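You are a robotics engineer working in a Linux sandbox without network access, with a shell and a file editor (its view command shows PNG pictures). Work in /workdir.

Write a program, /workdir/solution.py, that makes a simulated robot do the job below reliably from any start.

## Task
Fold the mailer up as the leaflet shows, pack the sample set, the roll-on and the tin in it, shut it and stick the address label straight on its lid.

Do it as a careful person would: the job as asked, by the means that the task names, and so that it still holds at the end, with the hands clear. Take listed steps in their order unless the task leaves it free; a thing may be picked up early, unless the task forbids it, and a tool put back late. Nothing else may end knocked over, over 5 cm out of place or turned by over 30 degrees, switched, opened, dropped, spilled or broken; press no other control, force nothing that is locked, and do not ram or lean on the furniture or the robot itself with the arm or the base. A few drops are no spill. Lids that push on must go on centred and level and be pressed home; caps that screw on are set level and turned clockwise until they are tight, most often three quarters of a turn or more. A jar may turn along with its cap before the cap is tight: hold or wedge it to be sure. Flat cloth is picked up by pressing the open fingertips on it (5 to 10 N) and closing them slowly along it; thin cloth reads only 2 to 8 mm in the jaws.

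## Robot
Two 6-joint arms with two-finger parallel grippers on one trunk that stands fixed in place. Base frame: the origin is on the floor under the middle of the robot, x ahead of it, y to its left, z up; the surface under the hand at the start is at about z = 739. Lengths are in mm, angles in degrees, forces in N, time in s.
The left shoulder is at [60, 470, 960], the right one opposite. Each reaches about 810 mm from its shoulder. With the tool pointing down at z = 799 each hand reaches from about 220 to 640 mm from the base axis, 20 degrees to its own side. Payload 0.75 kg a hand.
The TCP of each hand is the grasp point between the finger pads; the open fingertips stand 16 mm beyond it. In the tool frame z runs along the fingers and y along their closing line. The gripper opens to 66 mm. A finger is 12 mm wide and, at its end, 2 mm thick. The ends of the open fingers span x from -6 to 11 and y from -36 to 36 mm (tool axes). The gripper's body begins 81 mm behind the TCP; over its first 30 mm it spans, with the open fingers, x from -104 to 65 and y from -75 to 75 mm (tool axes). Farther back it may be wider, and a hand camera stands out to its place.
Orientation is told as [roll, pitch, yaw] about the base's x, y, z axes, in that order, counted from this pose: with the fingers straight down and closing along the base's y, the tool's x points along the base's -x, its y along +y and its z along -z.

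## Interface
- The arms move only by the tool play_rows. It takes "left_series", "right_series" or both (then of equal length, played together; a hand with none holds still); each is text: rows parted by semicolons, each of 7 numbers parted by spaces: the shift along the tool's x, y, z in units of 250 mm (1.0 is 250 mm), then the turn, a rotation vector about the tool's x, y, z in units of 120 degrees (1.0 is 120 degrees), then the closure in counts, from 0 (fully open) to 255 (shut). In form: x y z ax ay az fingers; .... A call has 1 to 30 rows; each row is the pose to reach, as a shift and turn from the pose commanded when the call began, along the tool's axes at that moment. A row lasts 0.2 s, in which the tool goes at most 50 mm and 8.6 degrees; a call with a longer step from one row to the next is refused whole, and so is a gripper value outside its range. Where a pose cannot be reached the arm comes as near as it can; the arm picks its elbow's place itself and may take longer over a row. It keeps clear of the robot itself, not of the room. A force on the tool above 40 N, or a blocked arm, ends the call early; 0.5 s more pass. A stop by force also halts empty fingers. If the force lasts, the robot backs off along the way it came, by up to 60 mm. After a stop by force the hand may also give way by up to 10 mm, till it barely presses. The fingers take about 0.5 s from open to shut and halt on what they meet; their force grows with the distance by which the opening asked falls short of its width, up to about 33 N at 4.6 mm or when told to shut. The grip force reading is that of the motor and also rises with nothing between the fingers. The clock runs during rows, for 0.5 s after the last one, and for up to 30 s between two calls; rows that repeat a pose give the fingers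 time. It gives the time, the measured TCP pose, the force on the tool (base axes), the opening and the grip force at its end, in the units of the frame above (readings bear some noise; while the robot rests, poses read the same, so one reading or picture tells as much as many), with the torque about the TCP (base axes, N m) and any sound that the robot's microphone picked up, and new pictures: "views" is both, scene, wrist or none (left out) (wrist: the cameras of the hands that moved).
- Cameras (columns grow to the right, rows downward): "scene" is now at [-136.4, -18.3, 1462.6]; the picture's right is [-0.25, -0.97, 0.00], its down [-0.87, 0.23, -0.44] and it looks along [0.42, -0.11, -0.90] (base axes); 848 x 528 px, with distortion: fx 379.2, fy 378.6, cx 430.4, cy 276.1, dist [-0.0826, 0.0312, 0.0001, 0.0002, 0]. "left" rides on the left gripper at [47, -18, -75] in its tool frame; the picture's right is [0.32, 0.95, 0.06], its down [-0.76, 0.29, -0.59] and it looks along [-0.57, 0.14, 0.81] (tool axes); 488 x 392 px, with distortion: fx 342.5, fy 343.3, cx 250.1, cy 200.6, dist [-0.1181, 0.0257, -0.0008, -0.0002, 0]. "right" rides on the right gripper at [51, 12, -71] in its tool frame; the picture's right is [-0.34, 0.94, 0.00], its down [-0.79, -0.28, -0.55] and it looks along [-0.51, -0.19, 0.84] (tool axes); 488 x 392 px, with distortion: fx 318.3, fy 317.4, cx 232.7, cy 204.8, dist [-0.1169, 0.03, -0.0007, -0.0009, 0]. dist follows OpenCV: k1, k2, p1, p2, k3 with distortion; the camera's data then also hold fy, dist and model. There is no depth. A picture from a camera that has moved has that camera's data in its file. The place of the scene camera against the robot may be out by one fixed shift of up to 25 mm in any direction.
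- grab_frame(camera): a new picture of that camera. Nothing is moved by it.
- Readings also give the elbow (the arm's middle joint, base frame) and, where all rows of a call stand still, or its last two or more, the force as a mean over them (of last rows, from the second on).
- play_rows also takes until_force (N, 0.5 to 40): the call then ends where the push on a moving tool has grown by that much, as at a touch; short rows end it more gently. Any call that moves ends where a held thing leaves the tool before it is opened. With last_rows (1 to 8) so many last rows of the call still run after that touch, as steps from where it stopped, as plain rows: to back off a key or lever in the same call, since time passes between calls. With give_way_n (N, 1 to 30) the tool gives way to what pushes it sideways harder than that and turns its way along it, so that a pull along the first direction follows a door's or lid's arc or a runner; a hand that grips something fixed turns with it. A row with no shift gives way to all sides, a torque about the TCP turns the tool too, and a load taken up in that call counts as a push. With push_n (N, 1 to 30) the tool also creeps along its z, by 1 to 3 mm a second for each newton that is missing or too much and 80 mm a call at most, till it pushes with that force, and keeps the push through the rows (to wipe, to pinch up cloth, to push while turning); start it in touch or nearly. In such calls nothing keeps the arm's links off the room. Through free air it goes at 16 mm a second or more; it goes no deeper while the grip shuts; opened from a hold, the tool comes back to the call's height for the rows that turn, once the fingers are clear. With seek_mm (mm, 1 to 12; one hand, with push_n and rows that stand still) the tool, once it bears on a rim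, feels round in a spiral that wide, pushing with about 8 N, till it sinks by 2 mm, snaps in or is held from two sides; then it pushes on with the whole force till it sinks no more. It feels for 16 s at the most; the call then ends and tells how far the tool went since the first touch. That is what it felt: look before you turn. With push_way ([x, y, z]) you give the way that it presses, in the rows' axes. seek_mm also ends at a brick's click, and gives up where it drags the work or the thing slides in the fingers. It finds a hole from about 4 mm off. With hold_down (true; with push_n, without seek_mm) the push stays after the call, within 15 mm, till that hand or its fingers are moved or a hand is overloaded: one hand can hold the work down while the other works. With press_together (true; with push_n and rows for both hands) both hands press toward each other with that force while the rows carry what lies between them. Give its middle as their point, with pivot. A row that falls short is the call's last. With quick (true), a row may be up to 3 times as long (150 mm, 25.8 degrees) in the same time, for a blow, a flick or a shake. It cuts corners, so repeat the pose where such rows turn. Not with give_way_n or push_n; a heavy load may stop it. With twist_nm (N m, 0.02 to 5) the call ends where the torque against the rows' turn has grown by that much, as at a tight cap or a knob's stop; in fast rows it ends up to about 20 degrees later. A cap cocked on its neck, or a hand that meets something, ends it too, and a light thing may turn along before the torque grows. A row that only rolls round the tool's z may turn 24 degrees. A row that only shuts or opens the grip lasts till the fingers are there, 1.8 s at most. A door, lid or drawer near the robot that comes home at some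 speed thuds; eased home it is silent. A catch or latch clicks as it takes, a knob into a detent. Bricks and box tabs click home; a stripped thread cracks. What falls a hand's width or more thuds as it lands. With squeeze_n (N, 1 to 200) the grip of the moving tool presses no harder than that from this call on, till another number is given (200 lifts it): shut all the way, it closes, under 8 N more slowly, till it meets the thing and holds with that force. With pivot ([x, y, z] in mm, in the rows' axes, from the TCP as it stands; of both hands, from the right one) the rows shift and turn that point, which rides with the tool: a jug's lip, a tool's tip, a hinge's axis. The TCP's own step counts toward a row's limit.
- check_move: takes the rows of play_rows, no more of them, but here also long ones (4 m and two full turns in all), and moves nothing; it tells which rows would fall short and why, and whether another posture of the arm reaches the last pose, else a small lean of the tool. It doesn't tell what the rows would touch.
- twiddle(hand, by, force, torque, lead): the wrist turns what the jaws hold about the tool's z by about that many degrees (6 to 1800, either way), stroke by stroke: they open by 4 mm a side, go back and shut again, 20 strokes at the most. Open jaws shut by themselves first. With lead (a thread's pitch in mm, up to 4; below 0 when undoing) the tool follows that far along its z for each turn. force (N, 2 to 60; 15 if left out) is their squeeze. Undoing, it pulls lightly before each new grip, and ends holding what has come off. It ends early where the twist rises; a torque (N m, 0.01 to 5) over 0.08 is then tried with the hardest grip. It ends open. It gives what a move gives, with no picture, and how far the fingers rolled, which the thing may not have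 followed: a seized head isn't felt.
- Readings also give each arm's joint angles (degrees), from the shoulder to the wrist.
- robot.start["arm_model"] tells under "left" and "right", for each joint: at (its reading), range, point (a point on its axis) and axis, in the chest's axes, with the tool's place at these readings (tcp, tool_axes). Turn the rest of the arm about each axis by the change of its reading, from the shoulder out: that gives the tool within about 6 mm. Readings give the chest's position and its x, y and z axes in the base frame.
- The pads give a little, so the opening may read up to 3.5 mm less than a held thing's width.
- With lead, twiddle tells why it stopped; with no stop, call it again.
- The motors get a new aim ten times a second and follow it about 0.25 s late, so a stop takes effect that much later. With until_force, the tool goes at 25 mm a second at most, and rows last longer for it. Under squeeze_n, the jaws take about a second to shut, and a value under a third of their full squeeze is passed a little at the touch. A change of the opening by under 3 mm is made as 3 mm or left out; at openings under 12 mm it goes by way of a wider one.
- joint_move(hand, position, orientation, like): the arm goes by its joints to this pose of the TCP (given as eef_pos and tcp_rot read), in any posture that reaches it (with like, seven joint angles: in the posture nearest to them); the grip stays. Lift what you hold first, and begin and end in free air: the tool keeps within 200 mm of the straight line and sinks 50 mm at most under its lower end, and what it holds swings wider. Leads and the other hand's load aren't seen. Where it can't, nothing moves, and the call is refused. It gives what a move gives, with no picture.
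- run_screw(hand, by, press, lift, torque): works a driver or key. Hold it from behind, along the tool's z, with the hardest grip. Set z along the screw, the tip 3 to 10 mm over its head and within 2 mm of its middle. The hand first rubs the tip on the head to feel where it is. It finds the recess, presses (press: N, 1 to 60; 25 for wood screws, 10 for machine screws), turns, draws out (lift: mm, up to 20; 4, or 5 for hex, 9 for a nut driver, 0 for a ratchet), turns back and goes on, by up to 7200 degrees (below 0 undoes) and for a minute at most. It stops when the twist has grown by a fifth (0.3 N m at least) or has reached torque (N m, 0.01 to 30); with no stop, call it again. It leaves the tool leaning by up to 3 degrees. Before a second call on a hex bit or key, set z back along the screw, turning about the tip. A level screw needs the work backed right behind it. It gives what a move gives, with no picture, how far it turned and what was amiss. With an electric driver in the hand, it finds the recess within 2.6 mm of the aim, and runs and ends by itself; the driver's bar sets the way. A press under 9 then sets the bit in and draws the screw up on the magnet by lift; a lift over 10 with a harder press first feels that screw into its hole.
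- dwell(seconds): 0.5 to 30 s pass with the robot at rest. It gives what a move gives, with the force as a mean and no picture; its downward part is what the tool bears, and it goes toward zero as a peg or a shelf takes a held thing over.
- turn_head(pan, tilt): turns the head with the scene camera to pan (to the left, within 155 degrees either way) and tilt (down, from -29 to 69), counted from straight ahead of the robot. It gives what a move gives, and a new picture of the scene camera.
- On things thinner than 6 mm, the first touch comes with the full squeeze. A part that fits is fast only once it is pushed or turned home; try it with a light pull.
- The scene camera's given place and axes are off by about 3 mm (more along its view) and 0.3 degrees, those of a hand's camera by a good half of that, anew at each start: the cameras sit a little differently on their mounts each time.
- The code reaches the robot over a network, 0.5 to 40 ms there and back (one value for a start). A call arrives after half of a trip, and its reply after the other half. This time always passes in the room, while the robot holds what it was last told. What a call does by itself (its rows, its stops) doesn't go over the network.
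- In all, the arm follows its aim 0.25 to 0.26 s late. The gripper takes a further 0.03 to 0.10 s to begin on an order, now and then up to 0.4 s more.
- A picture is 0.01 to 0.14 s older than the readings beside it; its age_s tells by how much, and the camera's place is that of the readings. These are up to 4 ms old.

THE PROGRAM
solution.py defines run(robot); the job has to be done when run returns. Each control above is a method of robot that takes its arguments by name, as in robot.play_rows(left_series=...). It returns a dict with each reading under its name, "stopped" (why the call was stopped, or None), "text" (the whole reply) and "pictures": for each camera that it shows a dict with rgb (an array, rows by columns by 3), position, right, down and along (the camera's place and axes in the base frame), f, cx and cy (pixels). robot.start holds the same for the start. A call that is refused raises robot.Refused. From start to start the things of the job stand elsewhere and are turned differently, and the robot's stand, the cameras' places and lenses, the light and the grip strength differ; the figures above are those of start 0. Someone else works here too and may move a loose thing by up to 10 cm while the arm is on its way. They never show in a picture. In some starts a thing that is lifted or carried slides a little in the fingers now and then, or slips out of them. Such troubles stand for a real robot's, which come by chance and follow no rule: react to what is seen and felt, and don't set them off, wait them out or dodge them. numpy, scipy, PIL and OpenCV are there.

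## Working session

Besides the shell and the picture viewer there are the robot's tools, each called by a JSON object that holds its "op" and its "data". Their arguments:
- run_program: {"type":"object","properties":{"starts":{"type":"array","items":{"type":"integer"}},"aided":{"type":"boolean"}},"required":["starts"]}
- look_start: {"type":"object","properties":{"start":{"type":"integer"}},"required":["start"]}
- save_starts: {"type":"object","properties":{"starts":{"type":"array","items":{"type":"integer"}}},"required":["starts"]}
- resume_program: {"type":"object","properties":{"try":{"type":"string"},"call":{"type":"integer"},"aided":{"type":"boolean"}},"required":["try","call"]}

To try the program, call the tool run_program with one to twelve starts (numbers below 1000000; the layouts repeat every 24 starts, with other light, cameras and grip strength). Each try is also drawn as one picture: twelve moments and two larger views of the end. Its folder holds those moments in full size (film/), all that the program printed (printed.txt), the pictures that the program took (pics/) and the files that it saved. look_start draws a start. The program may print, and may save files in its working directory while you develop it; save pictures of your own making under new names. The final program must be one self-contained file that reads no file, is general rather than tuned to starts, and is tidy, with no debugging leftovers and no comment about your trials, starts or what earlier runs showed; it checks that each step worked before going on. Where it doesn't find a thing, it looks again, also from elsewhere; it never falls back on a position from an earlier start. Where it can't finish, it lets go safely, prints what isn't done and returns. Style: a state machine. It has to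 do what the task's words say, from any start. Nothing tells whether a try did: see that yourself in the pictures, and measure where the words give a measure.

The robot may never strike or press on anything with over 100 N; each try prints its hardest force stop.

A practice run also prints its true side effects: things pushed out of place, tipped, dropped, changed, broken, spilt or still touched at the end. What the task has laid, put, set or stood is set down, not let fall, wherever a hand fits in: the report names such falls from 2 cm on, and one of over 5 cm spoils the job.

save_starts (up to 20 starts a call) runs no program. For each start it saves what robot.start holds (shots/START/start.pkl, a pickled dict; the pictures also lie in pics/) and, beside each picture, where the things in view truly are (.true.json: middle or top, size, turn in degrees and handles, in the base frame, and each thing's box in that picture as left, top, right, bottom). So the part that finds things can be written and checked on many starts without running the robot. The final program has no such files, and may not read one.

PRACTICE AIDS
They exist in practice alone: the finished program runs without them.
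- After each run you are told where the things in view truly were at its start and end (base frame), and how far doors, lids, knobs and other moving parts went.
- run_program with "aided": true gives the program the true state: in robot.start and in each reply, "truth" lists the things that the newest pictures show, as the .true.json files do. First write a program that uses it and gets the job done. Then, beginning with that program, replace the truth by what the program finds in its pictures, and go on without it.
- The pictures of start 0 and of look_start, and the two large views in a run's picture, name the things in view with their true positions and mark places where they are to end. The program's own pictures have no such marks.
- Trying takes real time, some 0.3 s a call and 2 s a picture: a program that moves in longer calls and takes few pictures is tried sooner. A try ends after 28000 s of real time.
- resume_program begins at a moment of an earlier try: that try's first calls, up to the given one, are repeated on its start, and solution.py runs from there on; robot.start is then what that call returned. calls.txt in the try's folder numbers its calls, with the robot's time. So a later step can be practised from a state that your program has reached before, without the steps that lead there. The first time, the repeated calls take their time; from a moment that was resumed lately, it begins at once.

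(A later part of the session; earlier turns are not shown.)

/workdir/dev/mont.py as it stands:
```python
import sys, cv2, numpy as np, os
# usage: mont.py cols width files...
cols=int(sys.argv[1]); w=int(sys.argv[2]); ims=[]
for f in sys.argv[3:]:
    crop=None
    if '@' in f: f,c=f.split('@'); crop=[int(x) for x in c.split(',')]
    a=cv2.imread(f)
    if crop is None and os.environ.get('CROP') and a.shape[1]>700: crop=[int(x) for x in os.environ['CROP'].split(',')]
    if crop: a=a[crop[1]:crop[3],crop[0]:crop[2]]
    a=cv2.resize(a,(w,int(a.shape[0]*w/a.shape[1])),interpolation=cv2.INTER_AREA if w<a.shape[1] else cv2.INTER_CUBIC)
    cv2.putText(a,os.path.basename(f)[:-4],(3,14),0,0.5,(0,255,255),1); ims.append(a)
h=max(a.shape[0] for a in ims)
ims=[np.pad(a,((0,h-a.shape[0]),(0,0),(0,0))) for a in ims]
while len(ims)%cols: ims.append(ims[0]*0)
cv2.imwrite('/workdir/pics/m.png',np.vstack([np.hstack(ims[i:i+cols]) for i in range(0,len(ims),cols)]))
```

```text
truly, at the start (base frame, mm): mailer middle [322.0, -170.0, 740.0], turned -99.0 degrees; sample set middle [589.0, 85.0, 747.0], turned 108.0 degrees; mailer inside top [326.0, -170.0, 742.0], turned -99.0 degrees; roll-on middle [468.0, 109.0, 746.0], turned -95.0 degrees; tin middle [276.0, 142.0, 747.0], turned 172.0 degrees; address label middle [422.0, -415.0, 814.0], turned -96.0 degrees; mailer left inner wall middle [354.0, 39.0, 740.0], turned to 0.0 degrees (shut 90.0, open 0.0); mailer left wall top middle [349.0, 1.0, 740.0], turned to 0.0 degrees (shut 90.0, open 0.0); mailer left outer wall middle [343.0, -37.0, 740.0], turned to -0.0 degrees (shut 90.0, open 0.0); mailer left front ear middle [249.0, -35.0, 740.0], turned to -0.0 degrees (shut 90.0, open 0.0); mailer left back ear middle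 [433.0, -64.0, 740.0], turned to 0.0 degrees (shut 90.0, open 0.0); mailer right back ear middle [396.0, -304.0, 740.0], turned to 0.0 degrees (shut 90.0, open 0.0); label feeder middle [465.0, -420.0, 776.0], turned -96.0 degrees; mailer right outer wall middle [302.0, -302.0, 740.0], turned to -0.0 degrees (shut 90.0, open 0.0); mailer back wall middle [416.0, -184.0, 740.0], turned to -0.0 degrees (shut 90.0, open 0.0); mailer left lid wing middle [525.0, -86.0, 740.0], turned to 0.0 degrees (shut 90.0, open 0.0)
truly, at the end (base frame, mm): address label middle [371.0, -38.0, 811.0], turned -91.0 degrees; mailer left wall top middle [369.0, 73.0, 811.0], turned to 93.0 degrees (shut 90.0, open 0.0); mailer right wall top middle [368.0, -117.0, 811.0], turned to 94.1 degrees (shut 90.0, open 0.0); label feeder middle [465.0, -420.0, 776.0], turned -96.0 degrees; mailer left outer wall middle [369.0, 76.0, 776.0], turned to 89.6 degrees (shut 90.0, open 0.0); mailer right outer wall middle [368.0, -121.0, 776.0], turned to 89.6 degrees (shut 90.0, open 0.0); mailer left inner wall middle [369.0, 69.0, 776.0], turned to 86.4 degrees (shut 90.0, open 0.0); mailer right inner wall middle [368.0, -113.0, 776.0], turned to 85.3 degrees (shut 90.0, open 0.0); mailer lid middle [369.0, -22.0, 809.0], turned to 91.3 degrees (shut 90.0, open 0.0); mailer front wall middle [309.0, -22.0, 775.0], turned to 89.3 degrees (shut 90.0, open 0.0); mailer tuck flap middle [312.0, -22.0, 774.0], turned to 88.3 degrees (shut 90.0, open 0.0); mailer back wall middle [427.0, -22.0, 776.0], turned to 91.0 degrees (shut 90.0, open 0.0); mailer leaflet middle [738.0, -126.0, 871.0], turned -93.0 degrees
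truly, parts that move: mailer left inner wall turns from 90 (shut) to 0 (open) degrees: 0 at the start, 0 to 110.1 on the way, 86.4 at the end; mailer left wall top turns from 90 (shut) to 0 (open) degrees: 0 at the start, -0.1 to 94.1 on the way, 93 at the end; mailer left outer wall turns from 90 (shut) to 0 (open) degrees: -0 at the start, -0.1 to 90.3 on the way, 89.6 at the end; mailer left front ear turns from 90 (shut) to 0 (open) degrees: -0 at the start, -26.8 to 142.2 on the way, 89.5 at the end; mailer left back ear turns from 90 (shut) to 0 (open) degrees: 0 at the start, 0 to 146.5 on the way, 89.5 at the end; mailer right back ear turns from 90 (shut) to 0 (open) degrees: 0 at the start, 0 to 148.5 on the way, 89.5 at the end; mailer right outer wall turns from 90 (shut) to 0 (open) degrees: -0 at the start, -0.1 to 90 on the way, 89.6 at the end; mailer back wall turns from 90 (shut) to 0 (open) degrees: -0 at the start, -0 to 91.1 on the way, 91 at the end

start 94: the program ran to its end; ended at 939 s after 637 calls; force stops 0; side effects: tin was let fall 2 cm into its place; picture: runs/078_start94/film.png
truly, at the start (base frame, mm): mailer middle [292.0, -130.0, 738.0], turned -93.0 degrees; sample set middle [494.0, 97.0, 745.0], turned -177.0 degrees; mailer inside top [296.0, -130.0, 740.0], turned -93.0 degrees; roll-on middle [424.0, 225.0, 744.0], turned -76.0 degrees; tin middle [305.0, 229.0, 745.0], turned 114.0 degrees; address label middle [377.0, -394.0, 812.0], turned -74.0 degrees; mailer left inner wall middle [305.0, 81.0, 738.0], turned to 0.0 degrees (shut 90.0, open 0.0); mailer left wall top middle [303.0, 43.0, 738.0], turned to 0.0 degrees (shut 90.0, open 0.0); mailer left outer wall middle [300.0, 4.0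, 738.0], turned to -0.0 degrees (shut 90.0, open 0.0); mailer left back ear middle [393.0, -14.0, 738.0], turned to 0.0 degrees (shut 90.0, open 0.0); mailer right back ear middle [378.0, -257.0, 738.0], turned to 0.0 degrees (shut 90.0, open 0.0); mailer left front ear middle [207.0, -3.0, 738.0], turned to -0.0 degrees (shut 90.0, open 0.0); mailer right outer wall middle [284.0, -264.0, 738.0], turned to -0.0 degrees (shut 90.0, open 0.0); label feeder middle [419.0, -382.0, 774.0], turned -74.0 degrees; mailer right wall top middle [282.0, -303.0, 738.0], turned to 0.0 degrees (shut 90.0, open 0.0); mailer back wall middle [387.0, -136.0, 738.0], turned to -0.0 degrees (shut 90.0, open 0.0)
truly, at the end (base frame, mm): mailer middle [383.0, -17.0, 738.0], turned -90.0 degrees; sample set middle [576.0, 263.0, 745.0], turned -55.0 degrees; mailer inside top [387.0, -17.0, 740.0], turned -90.0 degrees; roll-on middle [488.0, 273.0, 744.0], turned -90.0 degrees; tin middle [531.0, 161.0, 760.0], turned 179.0 degrees; address label middle [377.0, -394.0, 812.0], turned -74.0 degrees; mailer right lid wing middle [445.0, -130.0, 867.0], turned to 1.3 degrees (shut 90.0, open 0.0); mailer left lid wing middle [443.0, 97.0, 867.0], turned to 0.6 degrees (shut 90.0, open 0.0); label feeder middle [419.0, -382.0, 774.0], turned -74.0 degrees; mailer right wall top middle [384.0, -112.0, 809.0], turned to 93.0 degrees (shut 90.0, open 0.0); mailer left wall top middle [383.0, 79.0, 809.0], turned to 94.8 degrees (shut 90.0, open 0.0); mailer right outer wall middle [384.0, -115.0, 774.0], turned to 89.6 degrees (shut 90.0, open 0.0); mailer left outer wall middle [383.0, 82.0, 774.0], turned to 89.7 degrees (shut 90.0, open 0.0); mailer right inner wall middle [384.0,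 -108.0, 774.0], turned to 86.4 degrees (shut 90.0, open 0.0); mailer left inner wall middle [383.0, 75.0, 774.0], turned to 85.4 degrees (shut 90.0, open 0.0); mailer tuck flap middle [447.0, -16.0, 956.0], turned to -0.0 degrees (shut 90.0, open 0.0)
truly, parts that move: mailer left inner wall turns from 90 (shut) to 0 (open) degrees: 0 at the start, 0 to 109.9 on the way, 85.4 at the end; mailer left wall top turns from 90 (shut) to 0 (open) degrees: 0 at the start, 0 to 94.9 on the way, 94.8 at the end; mailer left outer wall turns from 90 (shut) to 0 (open) degrees: -0 at the start, -0 to 90 on the way, 89.7 at the end; mailer left back ear turns from 90 (shut) to 0 (open) degrees: 0 at the start, 0 to 146.9 on the way, 89.5 at the end; mailer right back ear turns from 90 (shut) to 0 (open) degrees: 0 at the start, 0 to 149.1 on the way, 89.5 at the end; mailer left front ear turns from 90 (shut) to 0 (open) degrees: -0 at the start, -25.5 to 145.4 on the way, 89.5 at the end; mailer right outer wall turns from 90 (shut) to 0 (open) degrees: -0 at the start, -0.1 to 90.4 on the way, 89.6 at the end; mailer right wall top turns from 90 (shut) to 0 (open) degrees: 0 at the start, 0 to 94.1 on the way, 93 at the end
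PACK: the move was stopped: stopped in row 4 (left hand): the held thing left the tool; the commanded pose is now the measured one
PACK: the tin is not seen
PACK: the tin is not seen
PACK: the tin is not seen
PACK: the tin is not seen
PACK: the tin is not seen
Not done: packing the goods, shutting the lid, sticking the label on

start 95: the program ran to its end; ended at 1084 s after 670 calls; force stops 0; side effects: none; picture: runs/078_start95/film.png
truly, at the start (base frame, mm): mailer middle [289.0, -9.0, 748.0], turned -84.0 degrees; sample set middle [504.0, 277.0, 754.0], turned 110.0 degrees; mailer inside top [293.0, -8.0, 749.0], turned -84.0 degrees; roll-on middle [500.0, 366.0, 754.0], turned 172.0 degrees; tin middle [353.0, 318.0, 754.0], turned 2.0 degrees; address label middle [404.0, -322.0, 821.0], turned -105.0 degrees; mailer back wall middle [383.0, 1.0, 748.0], turned to -0.0 degrees (shut 90.0, open 0.0); mailer right back ear middle [394.0, -120.0, 748.0], turned to 0.0 degrees (shut 90.0, open 0.0); mailer right outer wall middle [302.0, -142.0, 748.0], turned to -0.0 degrees (shut 90.0, open 0.0); mailer lid middle [475.0, 10.0, 748.0], turned to -0.0 degrees (shut 90.0, open 0.0); mailer right lid wing middle [487.0, -103.0, 748.0], turned to 0.0 degrees (shut 90.0, open 0.0); mailer left back ear middle [369.0, 122.0, 748.0], turned to 0.0 degrees (shut 90.0, open 0.0); mailer right wall top middle [306.0, -181.0, 748.0], turned to 0.0 degrees (shut 90.0, open 0.0); mailer front wall middle [195.0, -18.0, 748.0], turned to 0.0 degrees (shut 90.0, open 0.0); mailer left outer wall middle [275.0, 125.0, 748.0], turned to -0.0 degrees (shut 90.0, open 0.0); mailer right front ear middle [208.0, -139.0, 748.0], turned to -0.0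 degrees (shut 90.0, open 0.0)
truly, at the end (base frame, mm): address label middle [382.0, -27.0, 818.0], turned -90.0 degrees; label feeder middle [445.0, -334.0, 784.0], turned -105.0 degrees; mailer left wall top middle [380.0, 84.0, 819.0], turned to 93.2 degrees (shut 90.0, open 0.0); mailer right wall top middle [379.0, -106.0, 818.0], turned to 94.2 degrees (shut 90.0, open 0.0); mailer left outer wall middle [380.0, 88.0, 783.0], turned to 89.6 degrees (shut 90.0, open 0.0); mailer right outer wall middle [379.0, -109.0, 783.0], turned to 89.6 degrees (shut 90.0, open 0.0); mailer left inner wall middle [380.0, 81.0, 783.0], turned to 86.2 degrees (shut 90.0, open 0.0); mailer right inner wall middle [379.0, -102.0, 783.0], turned to 85.3 degrees (shut 90.0, open 0.0); mailer lid middle [379.0, -11.0, 816.0], turned to 91.3 degrees (shut 90.0, open 0.0); mailer front wall middle [320.0, -10.0, 783.0], turned to 89.3 degrees (shut 90.0, open 0.0); mailer tuck flap middle [323.0, -10.0, 782.0], turned to 88.4 degrees (shut 90.0, open 0.0); mailer back wall middle [438.0, -11.0, 783.0], turned to 91.0 degrees (shut 90.0, open 0.0); face cloth middle [378.0, -584.0, 772.0], its own corners [[350.0, -526.0, 751.0], [410.0, -623.0, 754.0], [443.0, -687.0, 751.0], [416.0, -539.0, 782.0]], 23% lying open
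truly, parts that move: mailer back wall turns from 90 (shut) to 0 (open) degrees: -0 at the start, -0 to 91.2 on the way, 91 at the end; mailer right back ear turns from 90 (shut) to 0 (open) degrees: 0 at the start, 0 to 148.7 on the way, 89.5 at the end; mailer right outer wall turns from 90 (shut) to 0 (open) degrees: -0 at the start, -0.1 to 90.3 on the way, 89.6 at the end; mailer lid turns from 90 (shut) to 0 (open) degrees: -0 at the start, -1.8 to 91.3 on the way, 91.3 at the end; mailer right lid wing turns from 90 (shut) to 0 (open) degrees: 0 at the start, -0.2 to 155.9 on the way, 92.7 at the end; mailer left back ear turns from 90 (shut) to 0 (open) degrees: 0 at the start, 0 to 147.9 on the way, 89.5 at the end; mailer right wall top turns from 90 (shut) to 0 (open) degrees: 0 at the start, 0 to 94.5 on the way, 94.2 at the end; mailer front wall turns from 90 (shut) to 0 (open) degrees: 0 at the start, 0 to 147.6 on the way, 89.3 at the end
ROLL_RIGHT_SIDE: the right arm has no posture for [371.  20.  70.]
```

```bash
cd /workdir; ls runs/078_start94 runs/078_start94/film; ls runs/078_start94/pics | grep png | tail -100 | head -40 | tr '\n' ' '; grep -n "left the tool" runs/078_start94/calls.txt | tail -2 | cut -c1-200; sed -n 430,450p runs/078_start94/calls.txt | cut -c1-150
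```

```text
runs/078_start94:
calls.txt
film
film.png
pics
printed.txt
solution.py

runs/078_start94/film:
00_0s.png
01_309s.png
02_533s.png
03_758s.png
04_787s.png
05_824s.png
06_850s.png
07_878s.png
08_893s.png
09_911s.png
10_920s.png
11_939s.png
399_scene.png 408_left.png 409_scene.png 415_left.png 416_scene.png 421_left.png 422_scene.png 428_left.png 429_scene.png 434_left.png 435_scene.png 444_left.png 445_scene.png 452_scene.png 465_left.png 466_scene.png 468_scene.png 472_scene.png 473_scene.png 477_left.png 488_scene.png 489_scene.png 493_left.png 496_scene.png 498_scene.png 500_left.png 502_scene.png 504_left.png 506_scene.png 508_left.png 510_scene.png 512_left.png 514_scene.png 516_left.png 518_scene.png 520_left.png 524_scene.png 525_scene.png 529_left.png 532_scene.png 430 705.7 s play_rows
431 711.2 s play_rows
432 715.7 s dwell
433 718.1 s play_rows
434 719.1 s dwell
435 719.1 s grab_frame
436 719.2 s grab_frame
437 722.0 s play_rows
438 722.0 s grab_frame
439 723.3 s play_rows
440 726.1 s play_rows
441 727.0 s play_rows
442 727.0 s grab_frame
443 727.2 s grab_frame
444 731.6 s joint_move
445 734.1 s play_rows
446 735.1 s dwell
447 735.1 s grab_frame
448 736.2 s play_rows
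449 737.3 s play_rows
450 738.3 s play_rows
```

View /workdir/runs/078_start94/film.png

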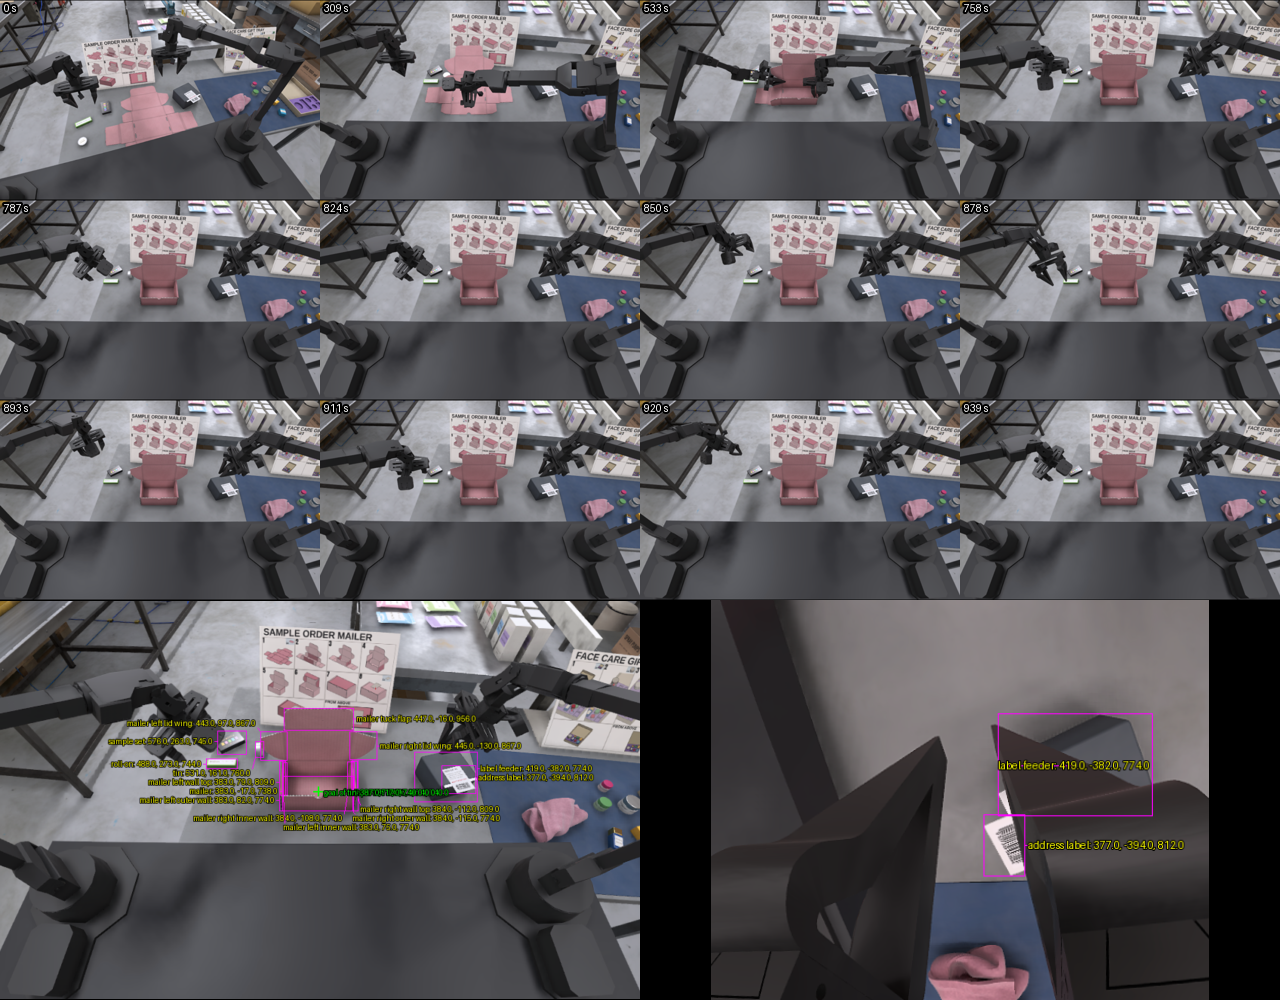

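```bash
cd /workdir/dev; P=../runs/078_start94/pics; python3 mont.py 3 488 $P/477_left.png $P/493_left.png $P/504_left.png $P/508_left.png $P/512_left.png $P/529_left.png; sed -n 447,466p ../runs/078_start94/calls.txt | tr '\n' ';'; cat src/40_finding.py | sed -n 1,175p
```

```text
447 735.1 s grab_frame;448 736.2 s play_rows;449 737.3 s play_rows;450 738.3 s play_rows;451 739.8 s dwell;452 740.7 s play_rows;453 742.7 s play_rows;454 744.2 s play_rows;455 745.4 s play_rows;456 746.9 s play_rows;457 748.6 s play_rows;458 748.6 s grab_frame;459 748.9 s grab_frame;460 751.5 s joint_move;461 753.8 s play_rows;462 754.8 s dwell;463 754.8 s grab_frame;464 755.8 s play_rows;465 757.8 s play_rows;466 758.1 s grab_frame;# ---------------------------------------------------------------- finding things in pictures

class Grid:
    """Points over a part of the table. Rows follow x and columns y."""

    def __init__(self, low, high, step):
        self.low, self.step = vec(*low), step
        self.xy = np.stack(np.meshgrid(*(np.arange(a, b, step) for a, b in zip(low, high)), indexing="ij"), -1)

    def points(self, z=0.0):
        return np.insert(self.xy.astype(float), 2, z, -1)

    def cover(self, polygons):
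        mask = np.zeros(self.xy.shape[:2], np.uint8)
        for corners in polygons:
            cells = ((np.asarray(corners)[:, :2] - self.low) / self.step)[:, ::-1]
            cv2.fillConvexPoly(mask, cv2.convexHull(np.clip(cells, -9999, 9999).round().astype(np.int32)), 1)
        return mask


def rectangle(length, width):
    return np.array([(1, 1), (-1, 1), (-1, -1), (1, -1)]) * (length / 2, width / 2)


@dataclass
class Solid:
    """A flat-topped thing: a box, a round tin, or the label on its feeder."""

    size: np.ndarray
    height: float
    rim: Cue
    foot: Cue = Cue.HIDDEN
    round: bool = False
    place: np.ndarray = field(default_factory=lambda: np.eye(4))

    @property
    def outline(self):
        if self.round:
            return self.size[0] / 2 * np.array([(cos(angle), sin(angle)) for angle in range(0, 360, 10)])
        return rectangle(*self.size)

    def corners(self, z=0.0):
        return apply(self.place, np.insert(self.outline, 2, z, 1))

    def edges(self):
        """Marks along the top's outline, then along the foot's."""
        first = self.corners()
        second = np.roll(first, -1, 0)
        count = 36 // len(first)
        foot = np.concatenate([first + (second - first) * (i + 1) / (count + 1) for i in range(count)])
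        along = np.tile((second - first) / np.linalg.norm(second - first, axis=1, keepdims=True), (2 * count, 1))
        return np.concatenate([foot + (0, 0, self.height), foot]), along, np.cross(along, (0, 0, 1))

    def seen_in(self, picture):
        points, _, outward = self.edges()
        near = np.sum((picture.eye - points) * outward, 1) > 0.1 * np.linalg.norm(picture.eye - points, axis=1)
        top = np.arange(len(points)) < len(points) / 2
        return np.zeros_like(points), np.where(top, np.where(near & bool(self.foot), Cue.BRIGHT, self.rim), np.where(near, self.foot, Cue.HIDDEN))

    def moved(self, place):
        return replace(self, place=place)

    def turned(self, degrees):
        return self.moved(self.place @ spot(0, 0, degrees))

    def varied(self, change):
        return replace(self, place=self.place @ spot(*change[:3]), size=self.size + change[3:5], height=self.height + change[5])


GOODS = {
    "sample set": Solid(vec(85, 52), 16, Cue.SHADE, Cue.DARK),
    "roll-on": Solid(vec(91, 30), 16, Cue.PALE, Cue.GREEN),
    "tin": Solid(vec(49, 49), 16, Cue.BRIGHT, round=True),
}
LABEL = Solid(vec(80, 56), 75.5, Cue.PAPER)
LABEL_GRIP = 29


def solid_candidates(solid, picture, middles, count):
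    """The places on a grid at which the picture shows most of the solid's outline."""
    margin = math.ceil(np.linalg.norm(solid.size) / 2 / middles.step)
    grid = Grid(middles.low - margin * middles.step, middles.xy[-1, -1] + (margin + 0.5) * middles.step, middles.step)
    toward_eye = picture.eye[:2] - grid.xy
    levels = [(grid.points(z), cue) for z, cue in ((solid.height, solid.rim), (0, solid.foot)) if cue]
    levels = [(picture.project(points), [picture.project(points + step) for step in grid.step * np.eye(3)[:2]], cue) for points, cue in levels]
    shown = []
    for angle in range(0, 360, 15):
        responses = [picture.response(cue, px, (by_x - px) * cos(angle) + (by_y - px) * sin(angle)) for px, (by_x, by_y), cue in levels]
        response = np.where(toward_eye @ (cos(angle), sin(angle)) > 0, responses[-1], responses[0])
        shown.append(np.clip(response, -0.5, 1))
    rows, columns = middles.xy.shape[:2]
    yaws = [0] if solid.round else range(-90, 90, 5)
    scores = np.zeros((len(yaws), rows, columns), np.float32)
    for score, yaw in zip(scores, yaws):
        points, _, outward = solid.moved(spot(0, 0, yaw)).edges()
        for (i, j), direction in zip((points[points[:, 2] == 0, :2] / grid.step).round().astype(int) + margin, outward):
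            score += shown[round(heading(direction) / 15) % len(shown)][i:i + rows, j:j + columns]
    best, candidates = scores.max(0), []
    for _ in range(count):
        cell = np.unravel_index(best.argmax(), best.shape)
        candidates.append(solid.moved(spot(*middles.xy[cell], yaws[scores[(slice(None), *cell)].argmax()])))
        best[np.linalg.norm(middles.xy - middles.xy[cell], axis=-1) < min(15, rows * middles.step / 8)] = 0
    return candidates


def fit_solid(solid, picture):
    """Fits a solid to the picture. Its support is the less for clutter round it, and for colours of other things on it."""
    pixel = np.linalg.norm(solid.place[:3, 3] - picture.eye) / picture.K[0, 0]
    reaches = [max(2, round(millimetres / pixel)) for millimetres in (5, 4, 2.5, 2)]
    fit = fit_edges(solid.varied, [5, 5, 5, *(0.03 * solid.size), 0.5], [picture], reaches)
    points, _, outward = fit.shape.edges()
    outermost = (np.sum((picture.eye - points) * outward, 1) > 0) == (np.arange(len(points)) >= len(points) / 2)
    around = picture.project(points + outward * (4 + 2 * pixel))[outermost]
    within = picture.project(points - outward * (1 + pixel))[outermost]
    foreign = picture.card | (picture.green > 0.12 * picture.level) & (solid.foot != Cue.GREEN)
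    clutter, stain = np.mean(picture.at(picture.busy, around)), np.mean(picture.at(foreign, within) - picture.at(foreign, around))
    rim = points[:len(points) // 2]
    card = np.mean([picture.at(picture.card, picture.project(rim + share * (rim.mean(0) - rim))) for share in (0.25, 0.6)])
    likelihood = (1 - 0.5 * clutter) * np.interp(stain, (0.15, 0.5), (1, 0.7)) * np.interp(card, (0.4, 0.6), (1, 0.6))
    return replace(fit, support=fit.support * likelihood)


def best_fit(fits):
    return max(fits, key=lambda fit: fit.support)


def find_solid(solid, picture, grid):
    """The best fit of a solid within a part of the table."""
    return best_fit(fit_solid(candidate, picture) for candidate in solid_candidates(solid, picture, grid, 6))


def fit_held_label(label, pinch, picture):
    """Fits the label's shift, turn, droop and height against the place where it is pinched."""
    def build(change):
        droop = pose((0, 0, change[4]), turn("y", 6 + change[3]))
        return replace(label, height=0, place=pinch @ spot(*change[:3]) @ droop @ spot(LABEL_GRIP, 0))

    def fitted(guess):
        fit = fit_edges(lambda change: build(guess + change), [5, 5, 6, 3, 1.5], [picture], (14, 10, 6, 4, 3))
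        return replace(fit, values=guess + fit.values)

    guesses = [vec(0, shift, yaw, 0, 0) for shift in (0, -8, 8) for yaw in (0, -12, 12, -24, 24)]
    return best_fit(map(fitted, guesses))


def match_outline(mailer, picture, yaws, reach):
    """Shifts and turns the mailer over the table till it best covers the card in the picture."""
    span, step = 440, 4
    middle = apply(mailer.place, (110, 0, 0))[:2]
    points = Grid(middle - span - reach, middle + span + reach - 1, step).points()
    px = picture.project(points)
    near = (picture.eye[2] / np.linalg.norm(points - picture.eye, axis=-1)) ** 2 * ((points - picture.eye) @ picture.T[:3, 2] > 20)
    votes = np.float32((2 * picture.at(picture.card, px) - 1) * (1 - picture.at(picture.dark, px)) * picture.holds(px) * near)
    matches = []
    for yaw in yaws:
        turned = mailer.moved(mailer.place @ spot(0, 0, yaw))
        shadows = [picture.eye + (corners - picture.eye) * picture.eye[2] / np.maximum(picture.eye[2] - corners[:, 2:], 1)
                   for corners in turned.corners()]
        cover = np.float32(Grid(middle - span, middle + span - 1, step).cover(shadows))
        _, score, _, cell = cv2.minMaxLoc(cv2.matchTemplate(votes, cover, cv2.TM_CCORR))
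        matches.append((score, turned.moved(spot(*(vec(*cell)[::-1] * step - reach)) @ turned.place)))
    return max(matches, key=lambda match: match[0])[1]


def find_line(picture, middle, direction, length, offsets):
    """The clearest straight edge on the table near this direction, as a frame whose x runs along it, and its clarity."""
    lines = []
    for yaw in np.arange(direction - 10, direction + 10, 0.25):
        frame = spot(*middle, yaw)
        points = apply(frame, Grid((-length / 2, offsets[0]), (length / 2, offsets[1]), 2).points())
        px = picture.project(points)
        response = picture.response(Cue.BRIGHT, px, picture.project(points + 3 * frame[:3, 1]) - px)
        response = np.clip(response, -0.3, 0.3) * (picture.at(picture.blocked | picture.card, px) == 0)
        clarity = np.mean([np.abs(part.mean(0)) for part in np.array_split(response, 8)], 0)
        lines.append((frame @ spot(0, offsets[0] + 2 * clarity.argmax()), clarity.max()))
```

View /workdir/pics/m.png

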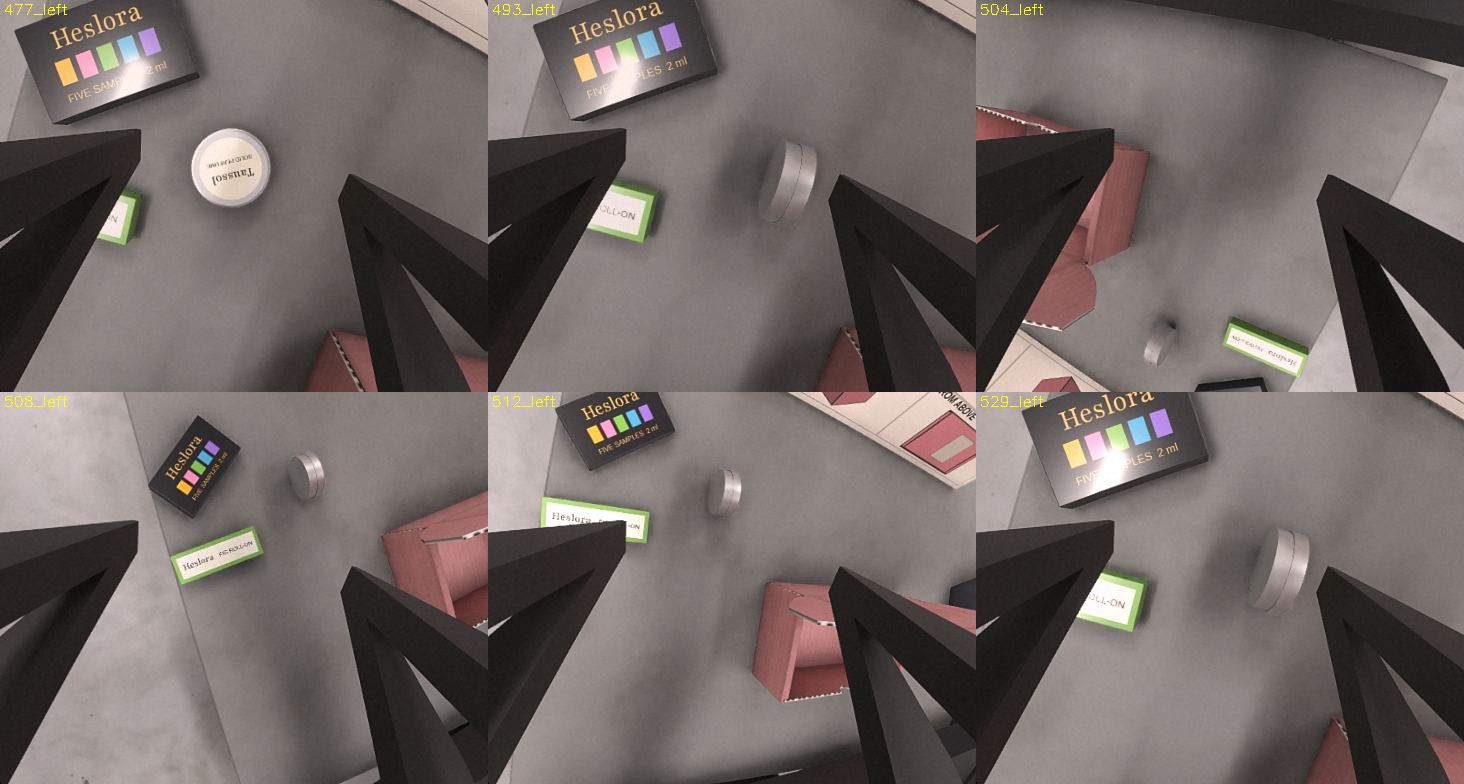

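```bash
cd /workdir; grep -a -l "carry.*left tool\|slipped" runs/*/out.txt; grep -a -H "left the tool\|slipped\|not between" runs/*/printed.txt | cut -c1-140; grep -a -o -H "[A-Z_]*: the [a-z -]* not between" runs/*/out.txt; echo; cat runs/06[3-9]*/out.txt runs/07[0-5]*/out.txt runs/06[78]*/printed.txt runs/078*/printed.txt | grep -a -o "[A-Z_]\{4,\}: [a-z_ -]*" | sort | uniq -c | sort -rn; ls -d runs/06[1-9]* runs/07[0358]* | wc -l
```

```text
runs/061_start1/out.txt
runs/062_start4/out.txt
runs/065_start55/out.txt
runs/065_start56/out.txt
runs/065_start58/out.txt
runs/066_start48/out.txt
runs/068_start14/printed.txt:PACK: the move was stopped: stopped in row 4 (left hand): the held thing left the tool; the commanded pose is n
runs/068_start18/printed.txt:PACK: the sample set is not between the fingers
runs/078_start85/printed.txt:LAY_OUT: the tin is not between the fingers
runs/078_start94/printed.txt:PACK: the move was stopped: stopped in row 4 (left hand): the held thing left the tool; the commanded pose is n
runs/059_start1/out.txt:LAY_OUT: the roll-on is not between
runs/059_start3/out.txt:LAY_OUT: the tin is not between
runs/059_start5/out.txt:LAY_OUT: the tin is not between
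runs/062_start11/out.txt:LAY_OUT: the tin is not between
runs/062_start4/out.txt:PACK: the tin is not between
runs/062_start5/out.txt:PACK: the tin is not between
runs/062_start9/out.txt:LAY_OUT: the roll-on is not between
runs/065_start57/out.txt:LAY_OUT: the tin is not between
runs/065_start59/out.txt:LAY_OUT: the roll-on is not between
runs/066_start48/out.txt:LAY_OUT: the sample set is not between
runs/073_start74/out.txt:LAY_OUT: the roll-on is not between
runs/075_start14/out.txt:PACK: the sample set is not between

     12 PEEL_LABEL: the right arm has no posture for 
      8 LAY_OUT: the move was stopped
      6 START_BACK_WALL: the left arm has no posture for 
      6 PACK: the sample set is not seen
      6 PACK: the sample set does not lie where it was
      5 PACK: the tin is not seen
      4 SHUT: the lid stands at 
      3 PACK: the move was stopped
      2 STICK_LABEL: joint_move was refused
      2 START_FRONT_WALL: the move was stopped
      2 SMOOTH_LABEL: the label is not straight
      2 PACK: the tin does not lie where it was
      2 PACK: the sample set is not between the fingers
      2 LAY_OUT: the tin is not between the fingers
      2 LAY_OUT: the sample set is not seen
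      2 LAY_OUT: the roll-on is not between the fingers
      2 LAY_OUT: the fingers do not pass the sample set
      2 FOLD_RIGHT_EARS: the right back ear stands at 
      1 START_BACK_WALL: the left back ear stands at 
      1 ROLL_RIGHT_SIDE: the right outer wall stands at 
      1 ROLL_RIGHT_SIDE: the right arm has no posture for 
      1 ROLL_LEFT_SIDE: the left outer wall stands at -
      1 PACK: the fingers do not pass the tin
      1 LAY_OUT: the sample set is not between the fingers
      1 FOLD_RIGHT_EARS: the right arm has no posture for 
      1 FOLD_RIGHT_EARS: the back wall stands at 
      1 FOLD_LID_FLAPS: the right lid wing stands at 
86
```

```bash
cd /workdir/dev; sed -n 230,420p src/60_hands.py
```

```text
        def under(fold, force):
            return finger(fold, -11, 18).pushing(force * self.mailer.place[:3, :3] @ (cos(fold / 2), 0, sin(fold / 2)))

        self.approach("right", lambda: [[finger(19, 11, 18).raised(100), finger(19, 11, 18)]])
        self.approach("left", lambda: [[rocking(0).shifted((-40, 60, 70)), rocking(0)]], "back wall")
        self.rig.move("right", finger(19, 11, 18))
        self.rig.move("left", rocking(-20), rocking(0), rocking(13), speed=60)
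        self.rig.move("right", under(11, 0), speed=40)
        self.rig.move("left", rocking(0), rocking(-10), speed=25)
        floor = self.tip((28, 50, CARD + 2), axes)
        self.rig.move_both({"left": [floor.raised(40), floor.raised(12), floor, floor.pushing((0, 0, -10)), floor.pushing((0, 0, -20))],
                            "right": [*(under(11, force) for force in (0, 0, 1.5, 3)), *(under(fold, 3.5) for fold in steps(11, far, 6))]}, 80)
        self.arms["left"].hold = Hold.PRESS
        self.rig.wait(SETTING_TIME / 2)
        self.leave("right", under(30, 0), finger(17, 9, 18), finger(17, 9, 18).raised(90), looking_at={name: set_after(far)})

    def fold_front_wall(self, far):
        name = "front wall"
        finger = self.flap_finger(name, 25, 90, 20)

        def over(fold, rest):
            beyond, lean = (np.interp(fold, (rest - 6, rest + 25, rest + 60, 160), values) for values in ((-1, -6, -12, -12), (13, 15, 20, 35)))
            force = spring_force(name, fold, 0, 71 + beyond) * self.mailer.folded({name: max(fold, 60)}).frame(name)[:3, 2]
            return finger(fold, beyond, lean, np.interp(fold, (60, 110), (66, 30))).pushing(force)

        def plan():
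            rest = self.mailer.folds[name]
            start = finger(rest - 8, 8, 13)
            return [start.raised(110), start], [over(fold, rest) for fold in steps(rest - 8, far, 6)]

        down, ways = self.approach("right", plan)
        self.rig.move("right", *down)
        self.rig.move("right", *ways, speed=80)
        self.rig.wait(SETTING_TIME)
        back = [finger(fold, -12, 25, 30) for fold in steps(far, 75, 10)]
        self.leave("right", *back, back[-1].raised(70), looking_at={name: set_after(far - 5), "right front ear": -11, "left front ear": -11})

    def behind_back_wall(self, fold, gap=0.0):
        """The left hand's jaws round the back wall's edge, with the rear finger on the wall."""
        axes = turn("x", np.interp(fold, (28, 70), (25, 0))) @ turn("z", np.interp(fold, (28, 90), (-11, -15))) @ attitude(0, 90, 90)
        along, depth, opening = (np.interp(fold, (45, 85), values) for values in ((116, 121), (12, 25), (50, 14)))
        return fingertip_at((along, 95 - depth, -gap), axes, opening, 1).carried(self.mailer.folded({"back wall": fold}).frame("back wall"))

    def hold_back_wall(self, upright=92):
        """Raises the back wall with a finger of the left hand behind it, and shuts the jaws on it."""
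        def plan():
            rest = self.mailer.folds["back wall"]
            start, folds = self.behind_back_wall(rest, 6), steps(rest, upright, 6)
            return [start.withdrawn(90), start], [way.pushing(-spring_force("back wall", fold, rest, 57) * way.pose[:3, 1])
                                                  for fold, way in zip(folds, map(self.behind_back_wall, folds))]

        near, lift = self.approach("left", plan, "back wall")
        shut = Way(lift[-1].pose @ pose((0, (lift[-1].opening - CARD) / 2, 0)), 0, lift[-1].push)
        self.rig.move("left", *near)
        self.rig.move("left", *lift, shut, shut, speed=80)
        self.arms["left"].hold = Hold.BACK_WALL
        self.bear_down("left")
        self.eyes.expect({"back wall": 90, "left back ear": 4})

    def release(self, side):
        """A back wall that no side wall holds up yet is lowered till it rests."""
        if self.arms[side].hold != Hold.BACK_WALL or self.mailer.folds["right outer wall"] > 80:
            super().release(side)
            return
        rest = self.behind_back_wall(set_after(90), 8)
        self.arms[side].hold = None
        self.rig.move(side, *map(self.behind_back_wall, steps(90, set_after(90), 6)), rest, speed=80)
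        self.leave(side, rest.withdrawn(90), looking_at={"back wall": set_after(90)})

    def hold_front_wall(self):
        def grip(fold, opening):
            return pinching(self.mailer.folded({"front wall": fold}), "front wall", (-104, -50), -90, opening, 22)

        def plan():
            near = grip(self.mailer.folds["front wall"], 26)
            return [near.withdrawn(90), near], [grip(89, 12), grip(89, 0), grip(89, 0)]

        near, shut = self.approach("right", plan)
        self.rig.move("right", *near, *shut)
        self.arms["right"].hold = Hold.FRONT_WALL
        self.bear_down("right")

    def bear_down(self, side):
        """Presses the mailer on the table by the wall that this hand grips."""
        arm = self.arms[side]
        if arm.opening < CARD / 4:
            arm.hold = None
            raise Trouble(f"the {side} hand has no hold of the wall")
        self.rig.move(side, Way(arm.pose).pushing((0, 0, -HOLDING_FORCE[arm.hold])))

    def roll_in(self, side, name, along, far):
        """One finger folds a back ear or a wing in while the other comes to back the upright panel that it hangs on."""
        s = SIDES[side]

        def way(fold, gap=0.0):
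            mailer, radius = self.mailer.folded({name: fold}), np.interp(fold, (20, 60, 120), (44, 40, 32))
            spin, lean, toward = (np.interp(fold, (0, 90), values) for values in ((-66, -84), (54, 63), (62, 84)))
            force = spring_force(name, fold, self.mailer.folds[name], radius) * mailer.frame(name)[:3, 2] * (gap == 0)
            wall = mailer.frame(PANELS[name].parent)
            force -= min(0, force @ wall[:3, 2]) * wall[:3, 2]
            leading = on_face(mailer, name, PANELS[name].point(along, radius), attitude(s * spin, lean, s * toward), gap)
            return astride(leading.pushing(force), wall, np.interp(fold, (30, 80, 110, 135), (0, 9, 9, 0)) + gap)

        def plan():
            rest = self.mailer.folds[name]
            return [way(rest, 10).withdrawn(60), way(rest, 10)], [way(fold) for fold in steps(rest, far, 7)]

        near, over = self.approach(side, plan, name)
        self.rig.move(side, *near)
        self.rig.move(side, *over, speed=80)
        self.rig.wait(SETTING_TIME)
        self.leave(side, way(120, 4), way(100, 4), way(90, 10), way(90, 10).withdrawn(80), looking_at={name: set_after(far - 4)})

    def roll_back_ear(self, side, far):
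        self.roll_in(side, side + " back ear", 104, far)

    def roll_wing(self, side, far):
        self.roll_in(side, side + " lid wing", 198, far)

    def twist(self, side, name, point, spin, skew, far, lead=0.0):
        """Takes a flap by its faces, turns it well over, and lets go where it will come to rest.

        The lead (degrees) takes the front wall inward against the push of its bent ear."""
        def grip(fold, opening=0.0, lead=0.0):
            rest, wall = self.mailer.folds[name], self.mailer.folds["front wall"]
            mailer = self.mailer.folded({name: fold, "front wall": np.interp(fold, (rest, rest + 30), (wall, min(wall, 88))) + lead})
            return pinching(mailer, name, point, spin, opening, skew)

        def plan():
            rest = self.mailer.folds[name]
            return ([grip(rest, 32).withdrawn(75), grip(rest, 32)],
                    [grip(fold, 0, np.interp(fold, (far - 55, far), (0, lead))) for fold in steps(rest, far, 6.5)])

        near, over = self.approach(side, plan, name)
        self.rig.move(side, *near, over[0], *over)
        self.rig.wait(SETTING_TIME)
        rest = min(far - 35, 90)
        back, free = [grip(fold, 0, lead) for fold in steps(far, rest, 6.5)], grip(rest - 6, 28, lead)
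        self.leave(side, *back, free, free.withdrawn(80), looking_at={name: set_after(far - 4)})

    def twist_front_ear(self, side, far):
        wall_is_free = self.arms["right"].hold != Hold.FRONT_WALL
        self.twist(side, side + " front ear", (-107, SIDES[side] * 133), 0, SIDES[side] * 104, far, 10 * wall_is_free)

    def twist_wing(self, side, far):
        self.twist(side, side + " lid wing", (203, SIDES[side] * 131), 0, SIDES[side] * -60, far)

    def twist_tuck(self, far):
        self.twist("right", "tuck flap", (284, -66), 90, -70, far)

    def side_finger(self, side, finger, v, z, lean, opening):
        """A fingertip (the inner one +1, the outer one -1) at a side wall, the jaws closing across the wall.

        The tool is never quite upright, which would take the forearm's roll to its limit."""
        s, short = SIDES[side], max(0, self.arms[side].offsets[3] + 0.5)
        rake = np.interp(v, (100, 200), (0, 6)) + np.interp(lean, (0, 25), (-11 - 0.8 * short, 0))
        return self.tip((-35, s * v, z), attitude(180, max(lean, short / 2), s * 90) @ turn("y", rake), opening, s * finger)

    def raise_side(self, side, tilt):
        """The other hand tilts the mailer, so that a finger gets under this side wall and bends it up and over."""
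        holder, outer, top = self.arms[OTHER[side]], side + " outer wall", side + " wall top"

        def finger(v, z, lean=35):
            return self.side_finger(side, -1, v, z, lean, FULL_OPENING)

        def under(fold, gap=0.0):
            """From 90 degrees on, the outer wall stands and the rest bends over its top."""
            v, z = 71 * vec(cos(min(fold, 90)), sin(min(fold, 90))) + 58 * vec(cos(fold), sin(fold)) + (98.3, 1.5)
            return finger(v + (1.5 + gap) * sin(fold), z - (1.5 + gap) * cos(fold))

        self.approach(side, lambda: [[finger(260, 120, 25), finger(260, 8, 25), under(90), under(185)]])
        level, edge = holder.aim, self.mailer.place @ spot(0, -SIDES[side] * 99)
        self.rig.move(side, finger(260, 8, 25))
        self.rig.move(holder.side, level.carried(edge @ pose(axes=turn("x", SIDES[side] * tilt)) @ inverse(edge)).pushing((0, 0, -2)), speed=10)
        self.rig.move(side, finger(241, 5, 27), finger(234, 12, 28), finger(228, 28, 30), speed=50)
        self.rig.move(holder.side, level, speed=10)
        self.rig.move(side, *map(under, steps(22, 185, 12)), speed=90)
        self.rig.wait(SETTING_TIME)
        self.rig.move(side, *map(under, steps(175, 130, 15)), finger(125, 122), finger(170, 105), finger(215, 125))
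        self.eyes.expect({outer: set_after(90), top: 35, side + " inner wall": 15})
        self.eyes.observe(side, outer, top, outer)

    def riding(self, side, lean, share=1.0):
        """The inner finger's pad on the inner edge of a side wall's top, with a share of the force that creases it."""
        depth, slack, inward = (np.interp(lean, (0, RIDING_LEAN), values) for values in ((20, 7), (0, 3.5), (0, 9)))
        way = self.side_finger(side, 1, 90.5 - depth * sin(lean), 74 - depth * cos(lean), lean, (9.3 + slack + depth * sin(lean)) / cos(lean))
        return way.pushing(share * self.mailer.place[:3, :3] @ (0, -SIDES[side] * inward, -np.interp(lean, (0, 50), (8, 21))))

    def roll_side(self, side, goal):
        """Rolls a raised side wall up over the ears, creases its top and rolls on; half way, the mailer is slid to the goal."""
        arm, riding = self.arms[side], partial(self.riding, side)
```

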